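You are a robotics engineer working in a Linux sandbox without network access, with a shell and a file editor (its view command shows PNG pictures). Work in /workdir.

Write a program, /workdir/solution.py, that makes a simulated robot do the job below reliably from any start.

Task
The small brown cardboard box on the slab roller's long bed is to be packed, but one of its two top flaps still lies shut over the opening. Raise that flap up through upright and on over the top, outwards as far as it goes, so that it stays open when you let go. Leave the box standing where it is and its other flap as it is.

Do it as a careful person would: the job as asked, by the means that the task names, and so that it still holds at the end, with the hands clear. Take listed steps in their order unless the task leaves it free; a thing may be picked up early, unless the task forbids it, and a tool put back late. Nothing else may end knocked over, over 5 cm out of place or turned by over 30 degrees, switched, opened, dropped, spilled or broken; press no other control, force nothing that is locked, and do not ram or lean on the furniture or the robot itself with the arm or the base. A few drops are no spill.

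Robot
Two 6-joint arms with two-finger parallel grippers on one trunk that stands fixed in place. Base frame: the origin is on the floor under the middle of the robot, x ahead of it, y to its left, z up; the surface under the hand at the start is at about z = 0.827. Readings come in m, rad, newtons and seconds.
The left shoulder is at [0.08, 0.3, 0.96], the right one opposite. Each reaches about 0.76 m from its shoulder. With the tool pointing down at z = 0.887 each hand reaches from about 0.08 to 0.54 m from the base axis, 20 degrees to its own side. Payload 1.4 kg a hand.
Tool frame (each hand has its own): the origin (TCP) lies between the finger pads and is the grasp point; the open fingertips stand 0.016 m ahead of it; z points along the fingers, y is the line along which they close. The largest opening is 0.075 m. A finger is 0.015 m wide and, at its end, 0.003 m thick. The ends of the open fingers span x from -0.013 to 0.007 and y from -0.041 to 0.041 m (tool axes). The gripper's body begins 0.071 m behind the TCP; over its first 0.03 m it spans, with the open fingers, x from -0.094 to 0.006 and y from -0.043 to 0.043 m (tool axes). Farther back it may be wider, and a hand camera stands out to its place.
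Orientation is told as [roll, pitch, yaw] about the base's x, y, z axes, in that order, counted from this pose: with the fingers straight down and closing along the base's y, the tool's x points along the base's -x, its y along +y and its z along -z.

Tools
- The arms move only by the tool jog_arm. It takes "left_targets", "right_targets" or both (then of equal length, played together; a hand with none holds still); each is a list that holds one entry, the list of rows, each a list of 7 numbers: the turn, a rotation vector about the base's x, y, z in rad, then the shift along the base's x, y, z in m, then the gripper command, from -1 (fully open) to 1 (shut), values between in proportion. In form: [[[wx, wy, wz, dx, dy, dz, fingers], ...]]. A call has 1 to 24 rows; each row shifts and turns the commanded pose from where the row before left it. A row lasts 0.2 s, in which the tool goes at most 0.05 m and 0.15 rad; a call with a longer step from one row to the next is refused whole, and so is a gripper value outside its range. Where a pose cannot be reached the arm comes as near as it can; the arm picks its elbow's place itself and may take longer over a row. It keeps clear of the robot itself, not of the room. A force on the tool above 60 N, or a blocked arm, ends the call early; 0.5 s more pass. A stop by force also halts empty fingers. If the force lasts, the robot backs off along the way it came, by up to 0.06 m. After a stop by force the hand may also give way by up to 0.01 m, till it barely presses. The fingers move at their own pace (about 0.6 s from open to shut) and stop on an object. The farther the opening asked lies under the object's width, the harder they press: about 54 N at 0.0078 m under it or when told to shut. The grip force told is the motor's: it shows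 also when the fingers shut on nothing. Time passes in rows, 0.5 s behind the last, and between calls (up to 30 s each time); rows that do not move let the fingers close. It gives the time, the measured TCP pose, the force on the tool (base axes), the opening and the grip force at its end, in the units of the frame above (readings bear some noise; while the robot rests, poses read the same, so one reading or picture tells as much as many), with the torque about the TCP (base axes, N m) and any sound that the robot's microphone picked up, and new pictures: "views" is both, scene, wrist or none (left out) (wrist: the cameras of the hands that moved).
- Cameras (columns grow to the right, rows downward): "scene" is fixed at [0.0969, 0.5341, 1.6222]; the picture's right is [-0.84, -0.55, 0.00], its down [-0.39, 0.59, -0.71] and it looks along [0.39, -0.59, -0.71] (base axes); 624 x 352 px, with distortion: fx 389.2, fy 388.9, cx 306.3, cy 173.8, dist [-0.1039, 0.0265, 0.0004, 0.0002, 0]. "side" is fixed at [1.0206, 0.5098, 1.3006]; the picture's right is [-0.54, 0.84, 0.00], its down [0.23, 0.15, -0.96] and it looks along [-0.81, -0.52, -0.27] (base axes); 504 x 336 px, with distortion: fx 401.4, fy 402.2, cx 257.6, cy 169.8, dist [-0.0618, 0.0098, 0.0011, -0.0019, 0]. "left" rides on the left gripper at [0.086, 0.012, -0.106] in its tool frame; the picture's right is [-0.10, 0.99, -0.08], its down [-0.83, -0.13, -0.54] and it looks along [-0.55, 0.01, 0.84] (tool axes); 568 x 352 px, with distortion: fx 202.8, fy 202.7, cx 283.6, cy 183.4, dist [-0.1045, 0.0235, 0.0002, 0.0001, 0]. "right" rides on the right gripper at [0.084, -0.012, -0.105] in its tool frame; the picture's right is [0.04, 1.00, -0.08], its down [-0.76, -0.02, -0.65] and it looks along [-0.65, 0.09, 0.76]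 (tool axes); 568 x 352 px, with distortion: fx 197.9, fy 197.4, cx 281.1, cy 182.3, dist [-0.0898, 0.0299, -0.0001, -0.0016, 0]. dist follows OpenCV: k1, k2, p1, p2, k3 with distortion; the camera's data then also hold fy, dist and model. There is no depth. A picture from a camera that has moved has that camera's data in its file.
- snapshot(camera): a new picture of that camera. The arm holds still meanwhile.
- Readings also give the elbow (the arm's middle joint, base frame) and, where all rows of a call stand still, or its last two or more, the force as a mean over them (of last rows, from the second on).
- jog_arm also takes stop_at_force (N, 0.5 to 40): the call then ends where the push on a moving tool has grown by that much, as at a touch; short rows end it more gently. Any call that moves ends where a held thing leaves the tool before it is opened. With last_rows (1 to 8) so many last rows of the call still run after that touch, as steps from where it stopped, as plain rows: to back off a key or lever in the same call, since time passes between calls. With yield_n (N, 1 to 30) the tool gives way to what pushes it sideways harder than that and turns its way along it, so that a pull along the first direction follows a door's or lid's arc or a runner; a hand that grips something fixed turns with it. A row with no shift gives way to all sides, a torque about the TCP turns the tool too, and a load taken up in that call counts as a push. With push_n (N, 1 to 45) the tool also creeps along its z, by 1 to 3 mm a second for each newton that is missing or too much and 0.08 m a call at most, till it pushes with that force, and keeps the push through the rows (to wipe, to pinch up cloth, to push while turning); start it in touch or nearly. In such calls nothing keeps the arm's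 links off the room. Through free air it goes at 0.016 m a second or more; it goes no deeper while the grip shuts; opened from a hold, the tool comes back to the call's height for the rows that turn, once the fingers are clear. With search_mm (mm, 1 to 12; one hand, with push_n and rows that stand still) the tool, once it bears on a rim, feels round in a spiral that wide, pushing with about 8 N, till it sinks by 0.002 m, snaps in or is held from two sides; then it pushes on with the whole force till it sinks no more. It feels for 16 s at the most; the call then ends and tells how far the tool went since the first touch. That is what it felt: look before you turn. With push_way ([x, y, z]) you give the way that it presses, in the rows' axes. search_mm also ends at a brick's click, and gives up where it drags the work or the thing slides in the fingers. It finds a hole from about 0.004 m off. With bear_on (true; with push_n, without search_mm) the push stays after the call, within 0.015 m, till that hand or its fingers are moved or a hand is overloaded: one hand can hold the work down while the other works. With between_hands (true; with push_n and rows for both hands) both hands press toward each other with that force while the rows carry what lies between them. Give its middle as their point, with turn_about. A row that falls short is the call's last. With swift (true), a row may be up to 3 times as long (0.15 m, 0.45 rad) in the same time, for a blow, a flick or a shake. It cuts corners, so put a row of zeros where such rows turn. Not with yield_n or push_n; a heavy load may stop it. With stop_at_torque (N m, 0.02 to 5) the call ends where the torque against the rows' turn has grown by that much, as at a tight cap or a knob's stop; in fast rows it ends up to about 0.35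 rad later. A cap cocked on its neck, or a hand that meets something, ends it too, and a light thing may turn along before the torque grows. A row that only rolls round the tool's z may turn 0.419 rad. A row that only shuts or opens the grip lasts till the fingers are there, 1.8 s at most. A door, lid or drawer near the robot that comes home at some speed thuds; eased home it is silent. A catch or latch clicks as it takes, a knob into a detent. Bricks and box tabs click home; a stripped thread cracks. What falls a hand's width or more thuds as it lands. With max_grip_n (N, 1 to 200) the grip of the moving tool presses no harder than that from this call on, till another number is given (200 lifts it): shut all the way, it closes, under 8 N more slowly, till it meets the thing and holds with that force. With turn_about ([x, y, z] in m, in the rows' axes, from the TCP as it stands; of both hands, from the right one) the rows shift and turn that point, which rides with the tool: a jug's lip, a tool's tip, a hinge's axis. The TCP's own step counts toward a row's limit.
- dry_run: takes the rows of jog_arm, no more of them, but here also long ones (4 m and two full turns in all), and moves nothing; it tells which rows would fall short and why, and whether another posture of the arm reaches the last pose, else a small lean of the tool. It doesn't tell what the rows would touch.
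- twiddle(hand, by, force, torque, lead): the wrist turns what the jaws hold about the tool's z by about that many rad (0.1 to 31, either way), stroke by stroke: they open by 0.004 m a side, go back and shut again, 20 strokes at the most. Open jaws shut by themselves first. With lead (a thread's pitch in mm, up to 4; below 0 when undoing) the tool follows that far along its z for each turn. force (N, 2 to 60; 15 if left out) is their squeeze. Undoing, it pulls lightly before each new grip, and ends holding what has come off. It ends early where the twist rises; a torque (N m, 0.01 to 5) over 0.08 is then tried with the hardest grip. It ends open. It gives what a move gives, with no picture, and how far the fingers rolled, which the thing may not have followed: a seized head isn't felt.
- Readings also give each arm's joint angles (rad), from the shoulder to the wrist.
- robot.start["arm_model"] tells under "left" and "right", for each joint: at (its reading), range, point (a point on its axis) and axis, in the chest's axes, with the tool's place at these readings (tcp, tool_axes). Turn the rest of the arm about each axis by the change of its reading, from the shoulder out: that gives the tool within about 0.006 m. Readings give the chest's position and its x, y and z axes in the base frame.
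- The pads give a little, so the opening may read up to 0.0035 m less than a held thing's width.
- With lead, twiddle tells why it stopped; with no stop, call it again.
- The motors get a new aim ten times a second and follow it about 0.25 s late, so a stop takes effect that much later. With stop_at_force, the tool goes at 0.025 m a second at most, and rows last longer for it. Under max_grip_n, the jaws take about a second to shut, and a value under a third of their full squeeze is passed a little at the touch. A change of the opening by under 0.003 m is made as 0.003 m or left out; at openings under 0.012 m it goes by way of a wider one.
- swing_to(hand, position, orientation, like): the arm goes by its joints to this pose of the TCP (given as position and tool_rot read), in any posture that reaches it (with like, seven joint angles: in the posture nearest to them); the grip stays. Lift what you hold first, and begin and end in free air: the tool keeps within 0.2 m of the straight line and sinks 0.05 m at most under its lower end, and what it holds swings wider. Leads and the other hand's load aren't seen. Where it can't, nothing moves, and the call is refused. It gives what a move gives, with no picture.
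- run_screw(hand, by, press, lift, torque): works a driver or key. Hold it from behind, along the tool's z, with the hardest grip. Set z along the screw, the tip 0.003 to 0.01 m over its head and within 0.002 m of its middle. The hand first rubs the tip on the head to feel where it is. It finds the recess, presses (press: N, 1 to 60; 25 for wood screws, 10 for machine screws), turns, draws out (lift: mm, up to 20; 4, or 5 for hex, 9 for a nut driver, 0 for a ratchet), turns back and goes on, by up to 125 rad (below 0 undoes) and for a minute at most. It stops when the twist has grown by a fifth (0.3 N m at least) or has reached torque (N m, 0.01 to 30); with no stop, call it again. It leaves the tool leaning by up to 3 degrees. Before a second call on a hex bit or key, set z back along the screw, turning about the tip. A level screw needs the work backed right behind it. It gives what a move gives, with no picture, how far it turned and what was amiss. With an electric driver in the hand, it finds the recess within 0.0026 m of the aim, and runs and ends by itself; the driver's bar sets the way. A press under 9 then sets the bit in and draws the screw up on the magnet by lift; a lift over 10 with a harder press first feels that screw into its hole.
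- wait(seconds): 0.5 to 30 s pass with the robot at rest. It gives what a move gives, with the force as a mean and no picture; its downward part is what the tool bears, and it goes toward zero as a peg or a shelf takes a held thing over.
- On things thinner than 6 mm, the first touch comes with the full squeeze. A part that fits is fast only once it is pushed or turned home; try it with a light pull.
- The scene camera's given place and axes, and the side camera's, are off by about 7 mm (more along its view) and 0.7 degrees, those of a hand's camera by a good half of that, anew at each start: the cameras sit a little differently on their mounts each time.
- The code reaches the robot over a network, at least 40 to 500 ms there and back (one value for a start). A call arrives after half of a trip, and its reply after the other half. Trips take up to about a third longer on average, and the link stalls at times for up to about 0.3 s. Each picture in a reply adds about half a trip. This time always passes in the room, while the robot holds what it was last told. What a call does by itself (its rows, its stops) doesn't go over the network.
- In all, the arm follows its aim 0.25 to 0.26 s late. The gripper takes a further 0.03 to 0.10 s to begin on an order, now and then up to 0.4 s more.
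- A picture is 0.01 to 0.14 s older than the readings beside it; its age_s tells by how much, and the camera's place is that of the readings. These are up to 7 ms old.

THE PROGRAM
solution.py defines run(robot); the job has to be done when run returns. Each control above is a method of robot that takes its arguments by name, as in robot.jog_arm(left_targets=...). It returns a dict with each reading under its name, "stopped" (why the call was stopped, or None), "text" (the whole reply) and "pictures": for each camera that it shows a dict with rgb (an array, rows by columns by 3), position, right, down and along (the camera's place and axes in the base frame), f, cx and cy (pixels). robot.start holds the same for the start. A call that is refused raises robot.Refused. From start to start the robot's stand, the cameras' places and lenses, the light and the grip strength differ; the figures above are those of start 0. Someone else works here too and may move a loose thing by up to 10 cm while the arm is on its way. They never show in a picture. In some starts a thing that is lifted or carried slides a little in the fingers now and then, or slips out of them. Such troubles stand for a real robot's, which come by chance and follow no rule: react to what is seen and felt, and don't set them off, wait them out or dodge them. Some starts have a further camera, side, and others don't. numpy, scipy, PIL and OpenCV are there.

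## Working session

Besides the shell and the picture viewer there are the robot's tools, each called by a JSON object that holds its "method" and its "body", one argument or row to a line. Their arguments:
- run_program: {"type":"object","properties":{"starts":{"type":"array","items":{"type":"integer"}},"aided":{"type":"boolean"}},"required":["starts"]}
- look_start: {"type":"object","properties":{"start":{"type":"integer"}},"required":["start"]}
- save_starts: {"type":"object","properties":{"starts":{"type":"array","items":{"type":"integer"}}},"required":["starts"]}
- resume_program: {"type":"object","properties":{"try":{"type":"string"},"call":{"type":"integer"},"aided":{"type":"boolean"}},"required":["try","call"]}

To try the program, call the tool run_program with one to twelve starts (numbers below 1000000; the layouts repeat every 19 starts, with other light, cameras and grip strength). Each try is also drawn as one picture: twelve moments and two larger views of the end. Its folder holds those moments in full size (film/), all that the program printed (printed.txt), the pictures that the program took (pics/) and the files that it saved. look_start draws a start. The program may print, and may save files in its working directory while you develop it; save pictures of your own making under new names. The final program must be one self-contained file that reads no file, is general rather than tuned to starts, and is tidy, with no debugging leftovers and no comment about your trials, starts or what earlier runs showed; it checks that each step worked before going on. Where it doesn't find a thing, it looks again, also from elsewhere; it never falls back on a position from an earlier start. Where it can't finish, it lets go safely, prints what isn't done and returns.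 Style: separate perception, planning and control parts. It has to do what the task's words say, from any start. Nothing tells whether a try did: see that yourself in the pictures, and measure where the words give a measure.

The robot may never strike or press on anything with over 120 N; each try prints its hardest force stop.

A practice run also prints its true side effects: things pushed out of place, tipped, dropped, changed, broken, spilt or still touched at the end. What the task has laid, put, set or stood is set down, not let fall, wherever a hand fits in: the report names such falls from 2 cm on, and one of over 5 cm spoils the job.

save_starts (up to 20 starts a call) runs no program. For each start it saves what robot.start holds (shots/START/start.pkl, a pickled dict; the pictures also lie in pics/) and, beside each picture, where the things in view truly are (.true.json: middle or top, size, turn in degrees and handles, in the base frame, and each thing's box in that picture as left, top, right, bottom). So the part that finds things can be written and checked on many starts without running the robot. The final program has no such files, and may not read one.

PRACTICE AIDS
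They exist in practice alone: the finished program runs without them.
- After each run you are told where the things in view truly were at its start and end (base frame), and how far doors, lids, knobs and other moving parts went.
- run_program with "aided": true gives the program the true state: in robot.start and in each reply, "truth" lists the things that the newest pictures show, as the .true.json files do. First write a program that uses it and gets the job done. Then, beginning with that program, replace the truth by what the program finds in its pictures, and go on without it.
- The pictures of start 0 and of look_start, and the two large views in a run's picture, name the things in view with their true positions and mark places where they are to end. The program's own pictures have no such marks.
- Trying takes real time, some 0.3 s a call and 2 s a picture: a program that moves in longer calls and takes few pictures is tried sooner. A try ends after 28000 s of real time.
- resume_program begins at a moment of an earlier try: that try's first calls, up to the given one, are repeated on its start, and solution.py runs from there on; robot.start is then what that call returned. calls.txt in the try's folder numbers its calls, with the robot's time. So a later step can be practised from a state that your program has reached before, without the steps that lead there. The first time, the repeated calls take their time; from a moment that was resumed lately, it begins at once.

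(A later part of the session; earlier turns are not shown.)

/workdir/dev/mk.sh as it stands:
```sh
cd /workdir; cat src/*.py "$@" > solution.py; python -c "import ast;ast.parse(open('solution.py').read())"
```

```bash
cd /workdir && cat src/c_perc.py
```

```text
# ---------------------------------------------------------------------------------------------
# Perception
# ---------------------------------------------------------------------------------------------

FLAP, OTHER_FLAP, WALLS = 0, 1, 2
DELTA = 1e-5
SAMPLE_SPACING = 0.009
CHANCE = 0.2            # edge strength that clutter gives a wrong model
LEAST_SUPPORT = 0.3     # edge strength from which a picture counts as showing the box
MOVE_PENALTY = 10.0     # a new place has to explain the pictures this much better than the old
SEARCH_X = np.arange(0.42, 0.73, 0.05)
SEARCH_Y = np.arange(-0.25, 0.26, 0.05)
SEARCH_YAW = np.radians([-14, 0, 14, 166, 180, 194])
FLAP_ANGLES = np.radians(np.arange(-91.0, 170.0, 1.5))


def sample_edges():
    """Points on the box's edges. With each: the edge's direction and the normals of its two
    faces, the part that it belongs to, and whether it borders a cut face of the card."""
    ring = np.array([[1, 1, 0], [-1, 1, 0], [-1, -1, 0], [1, -1, 0]]) / 2
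    up = np.array([0, 0, 1.0])
    outer, inner = ring * [WIDTH, LENGTH, 0], ring * [WIDTH - 2 * CARD, LENGTH - 2 * CARD, 0]
    loops = [(outer, 1, up, WALLS, True), (inner, -1, up, WALLS, True),
             (outer - HEIGHT * up, 1, -up, WALLS, False)]
    for part, depth in ((FLAP, FLAP_DEPTH), (OTHER_FLAP, OTHER_DEPTH)):
        loops += [(ring * [FLAP_WIDTH, depth, 0] + face * CARD / 2, 1, face, part, True)
                  for face in (up, -up)]
    edges = [(loop[i - 1], loop[i], outward * unit(loop[i - 1] + loop[i]) * [1, 1, 0], *rest)
             for loop, outward, *rest in loops for i in range(4)]
    edges += [(corner, corner - HEIGHT * up, up, up, WALLS, False) for corner in (*outer, *inner)]
    samples = []
    for start, end, side, face, part, cut in edges:
        count = round(np.linalg.norm(end - start) / SAMPLE_SPACING)
        samples += [(start + (end - start) * (i + 0.5) / count, [unit(end - start), side, face],
                     part, cut) for i in range(count)]
    return tuple(np.array(column) for column in zip(*samples))


EDGE_POINTS, EDGE_FRAMES, EDGE_PARTS, EDGE_CUT = sample_edges()


def box_edges(box):
    """The edge samples and their frames in the box's frame, with the flaps as they stand."""
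    points, frames = EDGE_POINTS.copy(), EDGE_FRAMES.copy()
    for part, (middle, axes, _) in zip((FLAP, OTHER_FLAP), box.panels()):
        mine = EDGE_PARTS == part
        points[mine], frames[mine] = middle + points[mine] @ axes, frames[mine] @ axes
    return points, frames


def hidden_by_box(box, points, eye):
    """Which points lie behind one of the box's panels, seen from the eye (box frame)."""
    hidden = np.zeros(len(points), bool)
    for middle, axes, half in box.panels():
        start, way = (points - middle) @ axes.T, (eye - points) @ axes.T + 1e-12
        low, high = (-half + 0.0002 - start) / way, (half - 0.0002 - start) / way
        enter, leave = np.minimum(low, high).max(1), np.maximum(low, high).min(1)
        hidden |= (enter < leave) & (leave > 0) & (enter < 1)
    return hidden


def sample_weights(lengths):
    """Samples that crowd together along an edge tell less each."""
    return np.minimum(lengths / 4.5, 1.0)


def overlaps(pixels, normals, lengths):
    """For each sample, how many of the model's edges fall together there in the picture."""
    across = normals @ pixels.T
    along = (normals[:, ::-1] * [1, -1]) @ pixels.T
    across, along = (np.abs(part - np.diag(part)[:, None]) for part in (across, along))
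    shares = np.clip(3 - across, 0, 1) * np.maximum(1 - along / (lengths + 1e-6), 0)
    return (shares * (np.abs(normals @ normals.T) > 0.95)).sum(1)


def arm_balls(reading, hand):
    """Balls (x, y, z, radius) that cover an arm and its gripper."""
    tcp, axes = tool_pose(reading, hand)
    shoulder = [0.08, 0.3 if hand == "left" else -0.3, 0.96]
    joints = [[*shoulder, 0.04], [*reading[hand + "_elbow"], 0.08],
              [*(tcp + axes @ [-0.044, 0, -0.24]), 0.065],
              [*(tcp + axes @ [-0.044, 0, -0.075]), 0.06],
              [*tcp, 0.012 + reading[hand + "_gripper_width"] / 2]]
    return np.vstack([np.linspace(a, b, 6) for a, b in zip(joints, joints[1:])])


def colour_features(rgb):
    """Brightness and two colour channels, each in units of its own grain."""
    rgb = rgb.astype(np.float32)
    sharp = np.log(cv2.GaussianBlur(rgb.mean(2), (0, 0), 0.7) + 20)
    soft = np.log(cv2.GaussianBlur(rgb, (0, 0), 1.1) + 20)
    channels = [sharp, soft[..., 0] - soft[..., 1], soft[..., 1] - soft[..., 2]]
    grain = [np.median(np.abs(np.gradient(c))) + 0.001 for c in channels]
    return np.dstack([c / g for c, g in zip(channels, grain)]).astype(np.float32)


EDGE_BINS = 12
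MAP_STEP = 2


def edge_strength(across, along):
    """0 to 1, from the colour's slope across a line and along it."""
    return across ** 2 / (across ** 2 + 12 * along ** 2 + 3 * across + 9)


def edge_maps(features):
    """For each direction, a coarse map of how much edges that run so stand out nearby."""
    by_row, by_column = np.gradient(cv2.GaussianBlur(features, (0, 0), 0.8), axis=(0, 1))
    slopes = [np.linalg.norm(np.cos(a) * by_column + np.sin(a) * by_row, axis=2)
              for a in np.arange(EDGE_BINS) * np.pi / EDGE_BINS]
    disc = cv2.getStructuringElement(cv2.MORPH_ELLIPSE, (7, 7))
    maps = []
    for i, across in enumerate(slopes):
        strength = edge_strength(1.5 * across, 1.5 * slopes[i - EDGE_BINS // 2])
        near = cv2.dilate(cv2.GaussianBlur(strength.astype(np.float32), (0, 0), 0.8), disc)
        maps.append(cv2.GaussianBlur(near, (0, 0), 1.5)[::MAP_STEP, ::MAP_STEP])
    maps = np.array(maps)
    clutter = np.array([cv2.GaussianBlur(m, (0, 0), 6) for m in maps])
    return maps - 0.5 * clutter - 0.5 * maps.mean(0)


class View:
    """A picture and its camera. An `error` is how the camera truly sits against its data: a turn
    about the pivot (the TCP for a hand's camera) and a shift, both in base axes."""

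    def __init__(self, name, picture, reading):
        self.name, self.picture, self.reading = name, picture, reading
        self.height, self.width = picture["rgb"].shape[:2]
        self.place = np.array(picture["position"], float)
        self.axes = Rotation.from_matrix(
            np.array([picture["right"], picture["down"], picture["along"]]).T).as_matrix()
        self.features = colour_features(picture["rgb"])
        self.balls = np.vstack([arm_balls(reading, hand) for hand in HANDS if hand != name])
        self.free = np.zeros((self.height, self.width), np.uint8)
        self.free[3:-3, 3:-3] = 1
        if name in HANDS:
            self.pivot, tool_axes = tool_pose(reading, name)
            self.mask_gripper(tool_axes, reading[name + "_gripper_width"])
        else:
            self.pivot = self.place
        self.maps = edge_maps(self.features) * self.free[::MAP_STEP, ::MAP_STEP]

    def mask_gripper(self, tool_axes, opening):
        solids = [np.array(list(itertools.product((-0.094, 0.006), (-0.045, 0.045),
                                                  (-0.06, -0.11))))]
        for side in (1, -1):
            sections = [finger_section(z, opening, side) for z in FINGER_PROFILE[:, 0]]
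            solids += [np.vstack(pair) for pair in zip(sections, sections[1:])]
        for solid in solids:
            pixels = self.project(self.pivot + solid @ tool_axes.T, np.zeros(6))
            hull = cv2.convexHull(pixels.round().astype(np.int32))
            cv2.fillConvexPoly(self.free, hull, 0)
            cv2.polylines(self.free, [hull], True, 0, 14)

    def camera(self, error):
        rotation = turn(error[:3])
        return self.pivot + error[3:] + rotation @ (self.place - self.pivot), rotation @ self.axes

    def project(self, points, error):
        place, axes = self.camera(error)
        local = (points - place) @ axes
        depth = np.maximum(local[:, 2], 0.01)
        x, y = local[:, 0] / depth, local[:, 1] / depth
        lens = self.picture
        k1, k2, p1, p2, k3 = lens.get("dist", np.zeros(5))
        r2 = np.minimum(x * x + y * y, 4.0)
        radial = 1 + r2 * (k1 + r2 * (k2 + r2 * k3))
        column = x * radial + 2 * p1 * x * y + p2 * (r2 + 2 * x * x)
        row = y * radial + p1 * (r2 + 2 * y * y) + 2 * p2 * x * y
        return np.column_stack([lens["cx"] + lens["f"] * column,
                                lens["cy"] + lens.get("fy", lens["f"]) * row])

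    def in_picture(self, pixels):
        columns = np.clip(pixels[:, 0], 0, self.width - 1).astype(int)
        rows = np.clip(pixels[:, 1], 0, self.height - 1).astype(int)
        return self.free[rows, columns] > 0

    def outline(self, box, error, clip=True):
        """The edge samples in sight: their numbers, pixels, normals and lengths in pixels."""
        local, frames = box_edges(box)
        ways = frames[:, 0]
        eye = self.camera(error)[0]
        facing = np.einsum("nij,nj->ni", frames[:, 1:], box.from_base(eye) - local) > 0
        index = np.flatnonzero(~EDGE_CUT | (facing[:, 0] != facing[:, 1]))
        index = index[~hidden_by_box(box, local[index], box.from_base(eye))]
        points = box.to_base(local[index])
        rays, balls = points - eye, self.balls[:, :3] - eye
        reach = np.clip(unit(rays) @ balls.T, 0, np.linalg.norm(rays, axis=1)[:, None])
        gap2 = (balls ** 2).sum(1) - 2 * reach * (unit(rays) @ balls.T) + reach ** 2
        pixels = self.project(points, error)
        along = self.project(box.to_base(local[index] + 0.001 * ways[index]), error) - pixels
        keep = (gap2 > self.balls[:, 3] ** 2).all(1)
        if clip:
            keep &= self.in_picture(pixels)
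        normals = unit(along)[:, ::-1] * [1, -1]
        lengths = np.linalg.norm(along, axis=1) * SAMPLE_SPACING / 0.001
        return index[keep], pixels[keep], normals[keep], lengths[keep]

    def edge_profiles(self, pixels, normals, reach):
        """Strength (0 to 1) of edges that run like the model's, at steps along the normals."""
        offsets = np.arange(-reach - 1, reach + 2)
        sideways = normals[:, ::-1] * [1, -1]
        grid = (pixels[:, None, None] + normals[:, None, None] * offsets[:, None, None]
                + sideways[:, None, None] * np.arange(-3, 3.1, 1.5)[:, None])
        grid = grid.reshape(len(pixels), -1, 2).astype(np.float32)
        patch = cv2.remap(self.features, grid, None, cv2.INTER_LINEAR,
                          borderMode=cv2.BORDER_REPLICATE).reshape(len(pixels), -1, 5, 3)
        line = patch.mean(2)
        across = np.linalg.norm(line[:, 2:] - line[:, :-2], axis=2) / 2
        along = np.linalg.norm(patch[:, 1:-1, 3:].sum(2) - patch[:, 1:-1, :2].sum(2), axis=2) / 9
        return edge_strength(across, along)

    def nearest_edges(self, pixels, normals, tolerance):
        """For each sample the offset to the likeliest edge in the picture, and its strength."""
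        reach = int(2 * tolerance) + 1
        profile = self.edge_profiles(pixels, normals, reach + 1)
        before, here, after = profile[:, :-2], profile[:, 1:-1], profile[:, 2:]
        bend = np.minimum(before - 2 * here + after, -1e-6)
        offsets = np.arange(-reach, reach + 1) + np.clip((before - after) / (2 * bend), -1, 1)
        merit = here * ((here >= before) & (here > after))
        merit = merit * np.exp(-0.5 * (offsets / tolerance) ** 2)
        best = np.arange(len(pixels)), merit.argmax(1)
        return offsets[best], merit[best]

    def best_shift(self, box, error, expected, spread):
        """Slide the box's outline over the picture as far as a camera error of that covariance
        can move it. Gives the best place's score and the likeliest error that leads there."""
        _, pixels, normals, lengths = (part[::2] for part in self.outline(box, error, clip=False))
        middle = box.to_base([[0, 0, -HEIGHT / 4]])
        here = self.project(middle, error)[0]
        slope = np.column_stack([self.project(middle, error + d)[0] - here
                                 for d in DELTA * np.eye(6)]) / DELTA
        scatter = slope @ spread @ slope.T + 4 * np.eye(2)
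        reach = np.minimum(3 * np.sqrt(np.diag(scatter)), 90) // 3
        shifts = 3 * np.mgrid[-reach[0]:reach[0] + 1, -reach[1]:reach[1] + 1].reshape(2, -1).T
        surprise = (shifts @ np.linalg.inv(scatter) * shifts).sum(1)
        shifts = shifts[surprise < 10] + self.project(middle, expected)[0] - here
        cells = ((pixels / MAP_STEP).round().astype(np.int32)
                 + (shifts / MAP_STEP).round().astype(np.int32)[:, None])
        bins = np.round(np.arctan2(normals[:, 1], normals[:, 0]) / np.pi * EDGE_BINS).astype(int)
        found = self.maps[bins % EDGE_BINS, np.clip(cells[..., 1], 0, self.maps.shape[1] - 1),
                          np.clip(cells[..., 0], 0, self.maps.shape[2] - 1)]
        scores = 2 * found @ sample_weights(lengths) - 0.3 * surprise[surprise < 10]
        shift = shifts[scores.argmax()]
        for _ in range(3):
            miss = here + shift - self.project(middle, error)[0]
            error = error + spread @ slope.T @ np.linalg.solve(scatter, miss)
        return scores.max(), error

    def evidence(self, box, error):
        """How much edge the picture shows under the model, and how much it could show."""
        index, pixels, normals, lengths = self.outline(box, error)
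        if len(index) == 0:
            return 0.0, 0.0
        weights = sample_weights(lengths) / overlaps(pixels, normals, lengths)
        return weights @ self.nearest_edges(pixels, normals, 1.0)[1], weights.sum()


def match_edges(view, box, error, tolerance):
    """Weighted offsets of the picture's edges from the model, and the function that gives the
    change in them for other model points and another camera error."""
    index, pixels, normals, lengths = view.outline(box, error)
    if len(index) == 0:
        return np.zeros(0), lambda points, error: np.zeros(0)
    offsets, strength = view.nearest_edges(pixels, normals, tolerance)
    gain = np.sqrt(sample_weights(lengths) * strength) / (1.4 + 0.3 * tolerance)

    def moved(points, error):
        return gain * ((view.project(points[index], error) - pixels) * normals).sum(1)

    return gain * offsets, moved


def base_edges(box):
    return box.to_base(box_edges(box)[0])


def merit(view, box, error):
    """Edge found under the model, less what clutter would give by chance."""
    found, possible = view.evidence(box, error)
    return found - CHANCE * possible


def shows(view, box, error):
    found, possible = view.evidence(box, error)
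    return possible > 15 and found > LEAST_SUPPORT * possible


def register(view, box, expected, spread, tries=24):
    """The camera error, near the expected one, with which the picture shows this box best."""
    points, stiffness = base_edges(box), np.linalg.inv(spread)

    def settle(error):
        for tolerance in (5, 4, 3, 2.5, 2, 1.5, 1):
            offsets, moved = match_edges(view, box, error, tolerance)
            slope = np.column_stack([moved(points, error + d) for d in DELTA * np.eye(6)]) / DELTA
            error = error + np.linalg.solve(slope.T @ slope + stiffness,
                                            slope.T @ offsets + stiffness @ (expected - error))
        return error

    draws = np.random.default_rng(0).multivariate_normal(expected, spread, tries - 1)
    coarse = sorted((view.best_shift(box, error, expected, spread) for error in (expected, *draws)),
                    key=lambda found: -found[0])
    starts = [expected] + [error for _, error in coarse[:tries // 4]]
    return max(map(settle, starts), key=lambda error: (
        merit(view, box, error) - 0.5 * (error - expected) @ stiffness @ (error - expected)))


def cross_matrix(vector):
    return np.cross(np.eye(3), vector)


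def variances(*sigmas):
    return np.diag(np.hstack(sigmas) ** 2.0)


@dataclass
class Belief:
    """The box, the cameras' mounting errors and the joints' offsets, with their covariance
    (the box's nine numbers first), and how well the last pictures bore them out."""
    box: Box
    calibration: np.ndarray
    covariance: np.ndarray
    merit: float = 0.0
    support: float = 0.0
    witnesses: tuple = ()


class Tracker:
    """Finds and follows the box, and learns the robot's own errors from the same pictures."""

    def __init__(self, arms, cameras):
        self.arms = arms
        blocks = {name: variances([0.008] * 3, [0.004 if name in HANDS else 0.007] * 3)
                  for name in cameras}
        for hand, arm in arms.items():
            # The joints' offsets turn the tool by degrees, yet shift it little at its home pose.
            shift = arm.jacobian(arm.home)[3:] / 0.006
            free = variances([0.015, 0.06, 0.04, 0.06, 0.04, 0.06])
            blocks[hand, "joints"] = np.linalg.inv(np.linalg.inv(free) + shift.T @ shift)
        self.slots = {key: slice(6 * i, 6 * i + 6) for i, key in enumerate(blocks)}
        growth = 0.07 * np.array([0, 0, HEIGHT, 0, 0, 0, 1, 0, 0])
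        unknown = variances([0, 0, 0.012, 0.04, 0.04, 0, 0, 0.05, 0.1]) + np.outer(growth, growth)
        self.belief = Belief(Box(np.array([0, 0, BED_Z + HEIGHT]), np.eye(3)),
                             np.zeros(6 * len(blocks)), block_diag(unknown, *blocks.values()))

    @property
    def box(self):
        return self.belief.box

    def joint_offsets(self, hand):
        return self.belief.calibration[self.slots[hand, "joints"]]

    def look(self, views, flap=None, touched=False):
        """Take in new pictures; `flap` is where the flap should be by now.
        Tells whether they showed the box."""
        before = self.belief
        shift, tilt = (0.004, 0.02) if touched else (0.0005, 0.002)
        drift = variances([shift, shift, shift / 2], [tilt] * 3, 0, 0.2, 0.02)
        box = before.box if flap is None else replace(before.box, flap=flap)
        prior = Belief(box, before.calibration, before.covariance.copy())
        prior.covariance[:9, :9] += drift
        found = [self.fit(prior, views)] if before.witnesses else []
        if not found or found[0].support < 0.8 * before.support:
            for guess in self.search(prior, views):
                found.append(self.fit(guess, views))
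                found[-1].merit -= MOVE_PENALTY
        best = max(found, key=lambda belief: belief.merit)
        if len(best.witnesses) < 2 or best.support < LEAST_SUPPORT:
            return False
        self.belief = best
        return True

    def camera_model(self, view):
        """How the calibration maps to this view's error, and the covariance of the rest."""
        mapping = np.zeros((6, len(self.belief.calibration)))
        lever = cross_matrix(view.place - view.pivot)
        mapping[:, self.slots[view.name]] = np.block([[view.axes, np.zeros((3, 3))],
                                                      [lever @ view.axes, view.axes]])
        play = variances([0.0005] * 3, [0.0005] * 3)
        if view.name in HANDS:
            arm = self.arms[view.name]
            jacobian = arm.jacobian(arm.joints(view.reading))
            mapping[:, self.slots[view.name, "joints"]] = jacobian
            play = variances([0.002] * 3, [0.0015] * 3) + 0.003 ** 2 * jacobian @ jacobian.T
        return mapping, play

    def expectation(self, belief, view):
        """The view's expected error and its covariance, with the doubt about the box in it."""
        mapping, play = self.camera_model(view)
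        by_box = np.zeros((6, 9))
        by_box[3:, :3] = by_box[:3, 3:6] = -np.eye(3)
        by_box[3:, 3:6] = cross_matrix(view.pivot - belief.box.origin)
        by_box[3:, 6] = (belief.box.origin - view.place) / belief.box.scale
        both = np.hstack([by_box, mapping])
        return mapping @ belief.calibration, both @ belief.covariance @ both.T + play

    def search(self, prior, views, count=4):
        """Beliefs for the places on the bed where the pictures look most like the box."""
        covariance = prior.covariance.copy()
        covariance[:6, :6] += variances([0.016, 0.016, 0.003, 0.02, 0.02, 0.09])
        heading = np.arctan2(prior.box.axes[1, 0], prior.box.axes[0, 0])
        scored = []
        for x, y, yaw in itertools.product(SEARCH_X, SEARCH_Y, SEARCH_YAW):
            box = replace(prior.box, origin=np.array([x, y, prior.box.origin[2]]),
                          axes=turn([0, 0, yaw - heading]) @ prior.box.axes)
            guess = Belief(box, prior.calibration, covariance)
            for view in views:
                expected, spread = self.expectation(guess, view)
                guess.merit += view.best_shift(box, expected, expected, spread)[0]
            scored.append(guess)
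        covariance[:2, :2] += variances([0.02, 0.02])
        return sorted(scored, key=lambda guess: -guess.merit)[:count]

    def fit(self, prior, views):
        """Lock each view on to the box by itself, then adjust everything together."""
        belief = prior
        for widening in (1.5, 6.0):
            errors = {}
            for view in views:
                expected, spread = self.expectation(belief, view)
                errors[view] = register(view, belief.box, expected, widening * spread)
            box = max((replace(belief.box, flap=angle) for angle in FLAP_ANGLES),
                      key=lambda box: sum(merit(view, box, errors[view]) for view in views))
            agreed = {view: error for view, error in errors.items() if shows(view, box, error)}
            belief, adjusted = self.adjust(replace(prior, box=replace(prior.box, flap=box.flap)),
                                           box, agreed)
        for view in views:
            errors[view] = adjusted.get(view, self.expectation(belief, view)[0])
        found, possible = np.sum([view.evidence(belief.box, errors[view]) for view in views], 0)
        belief.merit += found - CHANCE * possible
        belief.support = found / max(possible, 1.0)
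        belief.witnesses = tuple(v.name for v in views if shows(v, belief.box, errors[v]))
        return belief

    def adjust(self, prior, box, errors):
        """Least squares over the box, the calibration and each view's error."""
        size = len(prior.covariance)
        slots = {view: size + 6 * i + np.arange(6) for i, view in enumerate(errors)}
        state = np.hstack([prior.box.step_to(box), prior.calibration, *errors.values()])
        mean = np.zeros(len(state))
        mean[9:size] = prior.calibration
        stiffness = np.zeros((len(state), len(state)))
        stiffness[:size, :size] = np.linalg.inv(prior.covariance)
        for view, slot in slots.items():
            mapping, play = self.camera_model(view)
            mean[slot] = mapping @ prior.calibration
            link = np.zeros((6, len(state)))
            link[:, 9:size], link[:, slot] = -mapping, np.eye(6)
            stiffness += link.T @ np.linalg.solve(play, link)

        for tolerance in (2.5, 2, 1.5, 1.5):
            matches = {view: match_edges(view, prior.box.nudged(state), state[slot], tolerance)
                       for view, slot in slots.items()}
            for _ in range(2):
                points = base_edges(prior.box.nudged(state))
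                varied = [base_edges(prior.box.nudged(state[:9] + d)) for d in DELTA * np.eye(9)]
                normal, pull = stiffness.copy(), stiffness @ (mean - state)
                for view, (offsets, moved) in matches.items():
                    error, columns = state[slots[view]], np.r_[:9, slots[view]]
                    here = moved(points, error)
                    slope = np.array([moved(p, error) for p in varied]
                                     + [moved(points, error + d) for d in DELTA * np.eye(6)])
                    slope = (slope - here) / DELTA
                    normal[np.ix_(columns, columns)] += slope @ slope.T
                    pull[columns] += slope @ (offsets - here)
                state = state + np.linalg.solve(normal, pull)
        belief = Belief(prior.box.nudged(state), state[9:size], np.linalg.inv(normal)[:size, :size],
                        merit=-0.5 * (state - mean) @ stiffness @ (state - mean))
        return belief, {view: state[slot] for view, slot in slots.items()}
```

```bash
cd /workdir && cat dev/sum3.py && sh dev/mk.sh dev/wrap.py && tail -5 solution.py
```

```text
from common import *
for d in sys.argv[1:]:
    L=pickle.load(open(d+'/log.pkl','rb'));N=open(d+'/notes.txt').read().split('\n')
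    K=[l for l in L if l[0]=='look'];T=[Box(**k[5]) for k in K];E=[Box(**k[6]) for k in K];J=[l for l in L if l[0]=='jog']
    mv=np.array([T[0].step_to(t) for t in T]);er=np.array([t.step_to(e) for t,e in zip(T,E)])
    lag=[round(np.degrees(t.flap-k[3][0])) for k,t in zip(K,T) if k[3][0] is not None]
    sup=[float(n.split('sup')[1][:4]) for n in N if 'sup' in n];P=[]
    for i,(_,k,r) in enumerate(J[:-1]):
        if 'push_n' in k and 'push_n' not in J[i+1][1]:
            h='left' if 'left_targets' in k else 'right';p=next(j[2] for j in J[i::-1] if 'push_n' not in j[1]);z=lambda r:r[h+'_position'][2]*1e3
            q=list(itertools.takewhile(lambda j:h+'_targets' not in j[1],J[i+1:])) or [J[i]]
            P.append('%s%.0f/%.0f/%.0fN'%(h[0],z(p)-z(r),z(r)-min(z(j[2]) for j in q),max(j[2][h+'_contact_force'][2] for j in q)))
    feel=sum(len(k)==1 and len(list(k.values())[0][0])==1 and not any(list(k.values())[0][0][0][:3]) for _,k,_ in J)
    print(d.split('start')[-1],'n',len(K),'NO',sum(' NO ' in n for n in N),'cpu',sum('cpu' in n for n in N),'sup %.2f'%min(sup),'err %.0fmm %.0fd end %.1f'%(np.linalg.norm(er[:,:3],axis=1).max()*1e3,np.degrees(abs(er[:,7]).max()),np.degrees(er[-1,7])),'mv %.0fmm %.0fd end %.0f'%(np.linalg.norm(mv[:,:3],axis=1).max()*1e3,np.degrees(np.linalg.norm(mv[:,3:6],axis=1).max()),np.linalg.norm(mv[-1,:3])*1e3),'lag',min(lag),max(lag),*P,'feel',feel,'sw',*[n.split()[2] for n in N if ' sweep' in n],'oth %.1f'%np.degrees(mv[-1,8]))
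def run(robot):
    global SPY, NOTES
    SPY = Spy(robot); NOTES = open('notes.txt', 'w')
    try: _run(SPY)
    finally: pickle.dump(LOG, open('log.pkl', 'wb'))
```

{"method": "run_program", "body": {
  "starts": [2002,2011,2000,2010,11,6,2001,2003,2004,2007,2009,2016],
  "aided": true
}}

```text
start 2002: the program ran to its end; ended at 309 s after 192 calls; force stops 0; side effects: none; picture: runs/017_start2002/film.png
truly, at the start (base frame, m): cardboard box right flap middle [0.575, 0.026, 1.033], turned to -88.0 degrees (shut -88.0, open 165.0); cardboard box left flap middle [0.57, -0.14, 0.995], turned to 150.5 degrees (shut -88.0, open 165.0); small cardboard box middle [0.569, -0.03, 0.935], turned 89.0 degrees; slab roller mat middle [0.791, 0.212, 0.834], its own corners [[1.119, -0.293, 0.836], [1.082, 0.734, 0.839], [0.472, 0.718, 0.836], [0.508, -0.309, 0.836]], 100% lying open; hardboard shim middle [0.81, -0.363, 0.831], turned 92.0 degrees; slab roller crank middle [0.8, -0.431, 0.891], turned to -0.0 degrees (shut 0.0, open 1260.0); slab roller carriage middle [0.794, -0.452, 0.798], slid to -0.0 (shut 0.0, open 1.1)
truly, at the end (base frame, m): cardboard box right flap middle [0.581, 0.065, 0.999], turned to 165.0 degrees (shut -88.0, open 165.0); cardboard box left flap middle [0.581, -0.145, 0.995], turned to 150.7 degrees (shut -88.0, open 165.0); small cardboard box middle [0.578, -0.034, 0.935], turned 90.0 degrees
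truly, parts that move: cardboard box right flap turns from -88 (shut) to 165 (open) degrees: -88 at the start, -88 to 165 on the way, 165 at the end; cardboard box left flap turns from -88 (shut) to 165 (open) degrees: 150.5 at the start, 150.5 to 150.7 on the way, 150.7 at the end; slab roller crank turns from 0 (shut) to 1260 (open) degrees: -0 at the start, -0 to -0 on the way, -0 at the end; slab roller carriage slides from 0 (shut) to 1100 (open) mm: -0 at the start, -0 to -0 on the way, -0 at the end
The flap is folded out to its stop and stays there.

start 2011: the program ran to its end; ended at 266 s after 187 calls; force stops 0; side effects: none; picture: runs/017_start2011/film.png
truly, at the start (base frame, m): cardboard box right flap middle [0.565, -0.029, 1.043], turned to -88.0 degrees (shut -88.0, open 165.0); cardboard box left flap middle [0.544, -0.212, 1.0], turned to 151.0 degrees (shut -88.0, open 165.0); small cardboard box middle [0.554, -0.09, 0.934], turned 84.0 degrees; hardboard shim middle [0.759, -0.448, 0.819], turned 87.0 degrees; slab roller crank middle [0.743, -0.514, 0.88], turned to -0.0 degrees (shut 0.0, open 1260.0); slab roller carriage middle [0.734, -0.534, 0.786], slid to -0.0 (shut 0.0, open 1.1); slab roller mat middle [0.797, 0.126, 0.823], its own corners [[1.073, -0.408, 0.824], [1.137, 0.617, 0.828], [0.528, 0.661, 0.824], [0.463, -0.364, 0.825]], 100% lying open
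truly, at the end (base frame, m): cardboard box right flap middle [0.574, 0.012, 1.005], turned to 165.0 degrees (shut -88.0, open 165.0); cardboard box left flap middle [0.55, -0.218, 1.0], turned to 151.8 degrees (shut -88.0, open 165.0); small cardboard box middle [0.56, -0.097, 0.934], turned 84.0 degrees
truly, parts that move: cardboard box right flap turns from -88 (shut) to 165 (open) degrees: -88 at the start, -88 to 165 on the way, 165 at the end; cardboard box left flap turns from -88 (shut) to 165 (open) degrees: 151 at the start, 151 to 151.8 on the way, 151.8 at the end; slab roller crank turns from 0 (shut) to 1260 (open) degrees: -0 at the start, -0 to -0 on the way, -0 at the end; slab roller carriage slides from 0 (shut) to 1100 (open) mm: -0 at the start, -0 to -0 on the way, -0 at the end
The flap is folded out to its stop and stays there.

start 2000: the program ran to its end; ended at 263 s after 181 calls; force stops 0; side effects: none; picture: runs/017_start2000/film.png
truly, at the start (base frame, m): cardboard box right flap middle [0.567, 0.05, 1.026], turned to -88.0 degrees (shut -88.0, open 165.0); cardboard box left flap middle [0.573, -0.115, 0.988], turned to 150.5 degrees (shut -88.0, open 165.0); small cardboard box middle [0.565, -0.006, 0.929], turned 93.0 degrees; slab roller mat middle [0.771, 0.249, 0.829], its own corners [[1.13, -0.233, 0.83], [1.027, 0.789, 0.834], [0.419, 0.733, 0.83], [0.521, -0.289, 0.831]], 100% lying open; slab roller crank middle [0.821, -0.392, 0.886], turned to -0.0 degrees (shut 0.0, open 1260.0); hardboard shim middle [0.826, -0.324, 0.826], turned 96.0 degrees; slab roller carriage middle [0.816, -0.413, 0.792], slid to -0.0 (shut 0.0, open 1.1)
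truly, at the end (base frame, m): cardboard box right flap middle [0.575, 0.09, 0.992], turned to 165.0 degrees (shut -88.0, open 165.0); cardboard box left flap middle [0.585, -0.117, 0.988], turned to 151.0 degrees (shut -88.0, open 165.0); small cardboard box middle [0.577, -0.008, 0.929], turned 93.0 degrees
truly, parts that move: cardboard box right flap turns from -88 (shut) to 165 (open) degrees: -88 at the start, -88 to 165 on the way, 165 at the end; cardboard box left flap turns from -88 (shut) to 165 (open) degrees: 150.5 at the start, 150.5 to 151 on the way, 151 at the end; slab roller crank turns from 0 (shut) to 1260 (open) degrees: -0 at the start, -0 to -0 on the way, -0 at the end; slab roller carriage slides from 0 (shut) to 1100 (open) mm: -0 at the start, -0 to -0 on the way, -0 at the end
The flap is folded out to its stop and stays there.

start 2010: the program ran to its end; ended at 220 s after 184 calls; force stops 0; side effects: none; picture: runs/017_start2010/film.png
truly, at the start (base frame, m): cardboard box right flap middle [0.571, 0.076, 1.037], turned to -88.0 degrees (shut -88.0, open 165.0); cardboard box left flap middle [0.577, -0.097, 0.997], turned to 150.6 degrees (shut -88.0, open 165.0); small cardboard box middle [0.569, 0.018, 0.935], turned 93.0 degrees; slab roller mat middle [0.772, 0.272, 0.83], its own corners [[1.133, -0.209, 0.831], [1.026, 0.813, 0.835], [0.418, 0.755, 0.831], [0.525, -0.267, 0.832]], 100% lying open; slab roller crank middle [0.825, -0.368, 0.887], turned to -0.0 degrees (shut 0.0, open 1260.0); hardboard shim middle [0.83, -0.3, 0.826], turned 96.0 degrees; slab roller carriage middle [0.82, -0.389, 0.793], slid to -0.0 (shut 0.0, open 1.1)
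truly, at the end (base frame, m): cardboard box right flap middle [0.571, 0.12, 1.001], turned to 165.0 degrees (shut -88.0, open 165.0); cardboard box left flap middle [0.581, -0.098, 0.997], turned to 151.1 degrees (shut -88.0, open 165.0); small cardboard box middle [0.573, 0.017, 0.935], turned 93.0 degrees
truly, parts that move: cardboard box right flap turns from -88 (shut) to 165 (open) degrees: -88 at the start, -88 to 165 on the way, 165 at the end; cardboard box left flap turns from -88 (shut) to 165 (open) degrees: 150.6 at the start, 150.6 to 151.1 on the way, 151.1 at the end; slab roller crank turns from 0 (shut) to 1260 (open) degrees: -0 at the start, -0 to -0 on the way, -0 at the end; slab roller carriage slides from 0 (shut) to 1100 (open) mm: -0 at the start, -0 to -0 on the way, -0 at the end
The flap is folded out to its stop and stays there.

start 11: the program ran to its end; ended at 224 s after 182 calls; force stops 0; side effects: none; picture: runs/017_start11/film.png
truly, at the start (base frame, m): cardboard box right flap middle [0.507, -0.088, 1.046], turned to -88.0 degrees (shut -88.0, open 165.0); cardboard box left flap middle [0.48, -0.271, 1.003], turned to 151.0 degrees (shut -88.0, open 165.0); small cardboard box middle [0.494, -0.149, 0.937], turned 82.0 degrees; hardboard shim middle [0.687, -0.513, 0.823], turned 85.0 degrees; slab roller crank middle [0.669, -0.578, 0.883], turned to -0.0 degrees (shut 0.0, open 1260.0); slab roller carriage middle [0.66, -0.598, 0.79], slid to -0.0 (shut 0.0, open 1.1); slab roller mat middle [0.743, 0.06, 0.826], its own corners [[1.003, -0.483, 0.827], [1.099, 0.54, 0.831], [0.492, 0.603, 0.827], [0.395, -0.42, 0.828]], 100% lying open
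truly, at the end (base frame, m): cardboard box right flap middle [0.517, -0.044, 1.008], turned to 165.0 degrees (shut -88.0, open 165.0); cardboard box left flap middle [0.484, -0.273, 1.003], turned to 151.6 degrees (shut -88.0, open 165.0); small cardboard box middle [0.499, -0.152, 0.937], turned 82.0 degrees
truly, parts that move: cardboard box right flap turns from -88 (shut) to 165 (open) degrees: -88 at the start, -88 to 165 on the way, 165 at the end; cardboard box left flap turns from -88 (shut) to 165 (open) degrees: 151 at the start, 151 to 151.6 on the way, 151.6 at the end; slab roller crank turns from 0 (shut) to 1260 (open) degrees: -0 at the start, -0 to -0 on the way, -0 at the end; slab roller carriage slides from 0 (shut) to 1100 (open) mm: -0 at the start, -0 to -0 on the way, -0 at the end
The flap is folded out to its stop and stays there.

start 6: the program ran to its end; ended at 228 s after 190 calls; force stops 0; side effects: none; picture: runs/017_start6/film.png
truly, at the start (base frame, m): cardboard box right flap middle [0.525, 0.035, 1.018], turned to -88.0 degrees (shut -88.0, open 165.0); cardboard box left flap middle [0.528, -0.128, 0.981], turned to 150.4 degrees (shut -88.0, open 165.0); small cardboard box middle [0.522, -0.02, 0.923], turned 92.0 degrees; slab roller mat middle [0.734, 0.229, 0.824], its own corners [[1.081, -0.262, 0.826], [1.005, 0.762, 0.829], [0.395, 0.723, 0.826], [0.471, -0.302, 0.826]], 100% lying open; hardboard shim middle [0.775, -0.345, 0.821], turned 94.0 degrees; slab roller crank middle [0.768, -0.412, 0.881], turned to -0.0 degrees (shut 0.0, open 1260.0); slab roller carriage middle [0.762, -0.433, 0.788], slid to -0.0 (shut 0.0, open 1.1)
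truly, at the end (base frame, m): cardboard box right flap middle [0.533, 0.075, 0.985], turned to 165.0 degrees (shut -88.0, open 165.0); cardboard box left flap middle [0.536, -0.129, 0.981], turned to 150.9 degrees (shut -88.0, open 165.0); small cardboard box middle [0.532, -0.021, 0.923], turned 91.0 degrees
truly, parts that move: cardboard box right flap turns from -88 (shut) to 165 (open) degrees: -88 at the start, -88 to 165 on the way, 165 at the end; cardboard box left flap turns from -88 (shut) to 165 (open) degrees: 150.4 at the start, 150.4 to 150.9 on the way, 150.9 at the end; slab roller crank turns from 0 (shut) to 1260 (open) degrees: -0 at the start, -0 to -0 on the way, -0 at the end; slab roller carriage slides from 0 (shut) to 1100 (open) mm: -0 at the start, -0 to -0 on the way, -0 at the end
The flap is folded out to its stop and stays there.

start 2001: the program ran to its end; ended at 354 s after 253 calls; force stops 0; side effects: none; picture: runs/017_start2001/film.png
truly, at the start (base frame, m): cardboard box right flap middle [0.525, 0.035, 1.018], turned to -88.0 degrees (shut -88.0, open 165.0); cardboard box left flap middle [0.528, -0.128, 0.981], turned to 150.4 degrees (shut -88.0, open 165.0); small cardboard box middle [0.522, -0.02, 0.923], turned 92.0 degrees; slab roller mat middle [0.734, 0.229, 0.824], its own corners [[1.081, -0.262, 0.826], [1.005, 0.762, 0.829], [0.395, 0.723, 0.826], [0.471, -0.302, 0.826]], 100% lying open; hardboard shim middle [0.775, -0.345, 0.821], turned 94.0 degrees; slab roller crank middle [0.768, -0.412, 0.881], turned to -0.0 degrees (shut 0.0, open 1260.0); slab roller carriage middle [0.762, -0.433, 0.788], slid to -0.0 (shut 0.0, open 1.1)
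truly, at the end (base frame, m): cardboard box right flap middle [0.534, 0.069, 0.985], turned to 165.0 degrees (shut -88.0, open 165.0); cardboard box left flap middle [0.548, -0.135, 0.98], turned to 151.0 degrees (shut -88.0, open 165.0); small cardboard box middle [0.538, -0.027, 0.922], turned 94.0 degrees
truly, parts that move: cardboard box right flap turns from -88 (shut) to 165 (open) degrees: -88 at the start, -88 to 165 on the way, 165 at the end; cardboard box left flap turns from -88 (shut) to 165 (open) degrees: 150.4 at the start, 150.4 to 151 on the way, 151 at the end; slab roller crank turns from 0 (shut) to 1260 (open) degrees: -0 at the start, -0 to -0 on the way, -0 at the end; slab roller carriage slides from 0 (shut) to 1100 (open) mm: -0 at the start, -0 to -0 on the way, -0 at the end
The flap is folded out to its stop and stays there.

start 2003: the program ran to its end; ended at 261 s after 179 calls; force stops 0; side effects: none; picture: runs/017_start2003/film.png
truly, at the start (base frame, m): cardboard box right flap middle [0.543, -0.073, 1.052], turned to -88.0 degrees (shut -88.0, open 165.0); cardboard box left flap middle [0.515, -0.256, 1.009], turned to 151.3 degrees (shut -88.0, open 165.0); small cardboard box middle [0.53, -0.134, 0.942], turned 82.0 degrees; slab roller mat middle [0.776, 0.077, 0.831], its own corners [[1.043, -0.462, 0.832], [1.125, 0.562, 0.836], [0.517, 0.617, 0.832], [0.434, -0.408, 0.833]], 100% lying open
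truly, at the end (base frame, m): cardboard box right flap middle [0.555, -0.025, 1.013], turned to 165.0 degrees (shut -88.0, open 165.0); cardboard box left flap middle [0.519, -0.255, 1.008], turned to 152.2 degrees (shut -88.0, open 165.0); small cardboard box middle [0.535, -0.134, 0.942], turned 81.0 degrees
truly, parts that move: cardboard box right flap turns from -88 (shut) to 165 (open) degrees: -88 at the start, -88 to 165 on the way, 165 at the end; cardboard box left flap turns from -88 (shut) to 165 (open) degrees: 151.3 at the start, 151.3 to 152.2 on the way, 152.2 at the end
The flap is folded out to its stop and stays there.

start 2004: the program ran to its end; ended at 217 s after 182 calls; force stops 0; side effects: none; picture: runs/017_start2004/film.png
truly, at the start (base frame, m): cardboard box right flap middle [0.539, -0.041, 1.038], turned to -88.0 degrees (shut -88.0, open 165.0); cardboard box left flap middle [0.52, -0.207, 1.0], turned to 150.5 degrees (shut -88.0, open 165.0); small cardboard box middle [0.528, -0.096, 0.94], turned 84.0 degrees; hardboard shim middle [0.739, -0.45, 0.835], turned 87.0 degrees; slab roller crank middle [0.724, -0.516, 0.896], turned to -0.0 degrees (shut 0.0, open 1260.0); slab roller carriage middle [0.716, -0.536, 0.802], slid to -0.0 (shut 0.0, open 1.1); slab roller mat middle [0.768, 0.125, 0.839], its own corners [[1.053, -0.405, 0.84], [1.101, 0.621, 0.844], [0.491, 0.656, 0.84], [0.443, -0.37, 0.841]], 100% lying open
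truly, at the end (base frame, m): cardboard box right flap middle [0.551, 0.001, 1.004], turned to 165.0 degrees (shut -88.0, open 165.0); cardboard box left flap middle [0.528, -0.208, 1.0], turned to 151.0 degrees (shut -88.0, open 165.0); small cardboard box middle [0.538, -0.097, 0.94], turned 84.0 degrees
truly, parts that move: cardboard box right flap turns from -88 (shut) to 165 (open) degrees: -88 at the start, -88 to 165 on the way, 165 at the end; cardboard box left flap turns from -88 (shut) to 165 (open) degrees: 150.5 at the start, 150.5 to 151 on the way, 151 at the end; slab roller crank turns from 0 (shut) to 1260 (open) degrees: -0 at the start, -0 to -0 on the way, -0 at the end; slab roller carriage slides from 0 (shut) to 1100 (open) mm: -0 at the start, -0 to -0 on the way, -0 at the end
The flap is folded out to its stop and stays there.

start 2007: the program ran to its end; ended at 225 s after 178 calls; force stops 0; side effects: none; picture: runs/017_start2007/film.png
truly, at the start (base frame, m): cardboard box right flap middle [0.568, 0.026, 1.028], turned to -88.0 degrees (shut -88.0, open 165.0); cardboard box left flap middle [0.564, -0.144, 0.989], turned to 150.5 degrees (shut -88.0, open 165.0); small cardboard box middle [0.563, -0.031, 0.928], turned 89.0 degrees; slab roller mat middle [0.782, 0.209, 0.826], its own corners [[1.109, -0.296, 0.827], [1.072, 0.731, 0.831], [0.462, 0.715, 0.827], [0.499, -0.312, 0.828]], 100% lying open; hardboard shim middle [0.801, -0.366, 0.822], turned 92.0 degrees; slab roller crank middle [0.791, -0.434, 0.883], turned to -0.0 degrees (shut 0.0, open 1260.0); slab roller carriage middle [0.785, -0.454, 0.789], slid to -0.0 (shut 0.0, open 1.1)
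truly, at the end (base frame, m): cardboard box right flap middle [0.576, 0.067, 0.993], turned to 165.0 degrees (shut -88.0, open 165.0); cardboard box left flap middle [0.566, -0.146, 0.989], turned to 151.0 degrees (shut -88.0, open 165.0); small cardboard box middle [0.569, -0.034, 0.928], turned 87.0 degrees
truly, parts that move: cardboard box right flap turns from -88 (shut) to 165 (open) degrees: -88 at the start, -88 to 165 on the way, 165 at the end; cardboard box left flap turns from -88 (shut) to 165 (open) degrees: 150.5 at the start, 150.5 to 151 on the way, 151 at the end; slab roller crank turns from 0 (shut) to 1260 (open) degrees: -0 at the start, -0 to -0 on the way, -0 at the end; slab roller carriage slides from 0 (shut) to 1100 (open) mm: -0 at the start, -0 to -0 on the way, -0 at the end
The flap is folded out to its stop and stays there.

start 2009: the program ran to its end; ended at 295 s after 188 calls; force stops 0; side effects: none; picture: runs/017_start2009/film.png
truly, at the start (base frame, m): cardboard box right flap middle [0.572, -0.049, 1.028], turned to -88.0 degrees (shut -88.0, open 165.0); cardboard box left flap middle [0.555, -0.22, 0.989], turned to 150.5 degrees (shut -88.0, open 165.0); small cardboard box middle [0.562, -0.106, 0.927], turned 85.0 degrees; hardboard shim middle [0.776, -0.457, 0.82], turned 88.0 degrees; slab roller crank middle [0.761, -0.524, 0.88], turned to -0.0 degrees (shut 0.0, open 1260.0); slab roller carriage middle [0.753, -0.544, 0.787], slid to -0.0 (shut 0.0, open 1.1)
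truly, at the end (base frame, m): cardboard box right flap middle [0.577, -0.006, 0.993], turned to 165.0 degrees (shut -88.0, open 165.0); cardboard box left flap middle [0.559, -0.221, 0.988], turned to 151.3 degrees (shut -88.0, open 165.0); small cardboard box middle [0.566, -0.107, 0.927], turned 85.0 degrees
truly, parts that move: cardboard box right flap turns from -88 (shut) to 165 (open) degrees: -88 at the start, -88 to 165 on the way, 165 at the end; cardboard box left flap turns from -88 (shut) to 165 (open) degrees: 150.5 at the start, 150.5 to 151.3 on the way, 151.3 at the end; slab roller crank turns from 0 (shut) to 1260 (open) degrees: -0 at the start, -0 to -0 on the way, -0 at the end; slab roller carriage slides from 0 (shut) to 1100 (open) mm: -0 at the start, -0 to -0 on the way, -0 at the end
The flap is folded out to its stop and stays there.

start 2016: the program ran to its end; ended at 213 s after 172 calls; force stops 0; side effects: none; picture: runs/017_start2016/film.png
truly, at the start (base frame, m): cardboard box right flap middle [0.597, -0.023, 1.025], turned to -88.0 degrees (shut -88.0, open 165.0); cardboard box left flap middle [0.574, -0.187, 0.987], turned to 150.5 degrees (shut -88.0, open 165.0); small cardboard box middle [0.585, -0.078, 0.928], turned 83.0 degrees; hardboard shim middle [0.785, -0.437, 0.825], turned 85.0 degrees; slab roller crank middle [0.767, -0.503, 0.885], turned to -0.0 degrees (shut 0.0, open 1260.0); slab roller carriage middle [0.758, -0.523, 0.791], slid to -0.0 (shut 0.0, open 1.1)
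truly, at the end (base frame, m): cardboard box right flap middle [0.604, 0.019, 0.991], turned to 165.0 degrees (shut -88.0, open 165.0); cardboard box left flap middle [0.581, -0.188, 0.987], turned to 150.9 degrees (shut -88.0, open 165.0); small cardboard box middle [0.59, -0.079, 0.928], turned 84.0 degrees
truly, parts that move: cardboard box right flap turns from -88 (shut) to 165 (open) degrees: -88 at the start, -88 to 165 on the way, 165 at the end; cardboard box left flap turns from -88 (shut) to 165 (open) degrees: 150.5 at the start, 150.5 to 150.9 on the way, 150.9 at the end; slab roller crank turns from 0 (shut) to 1260 (open) degrees: -0 at the start, -0 to -0 on the way, -0 at the end; slab roller carriage slides from 0 (shut) to 1100 (open) mm: -0 at the start, -0 to -0 on the way, -0 at the end
The flap is folded out to its stop and stays there.
```

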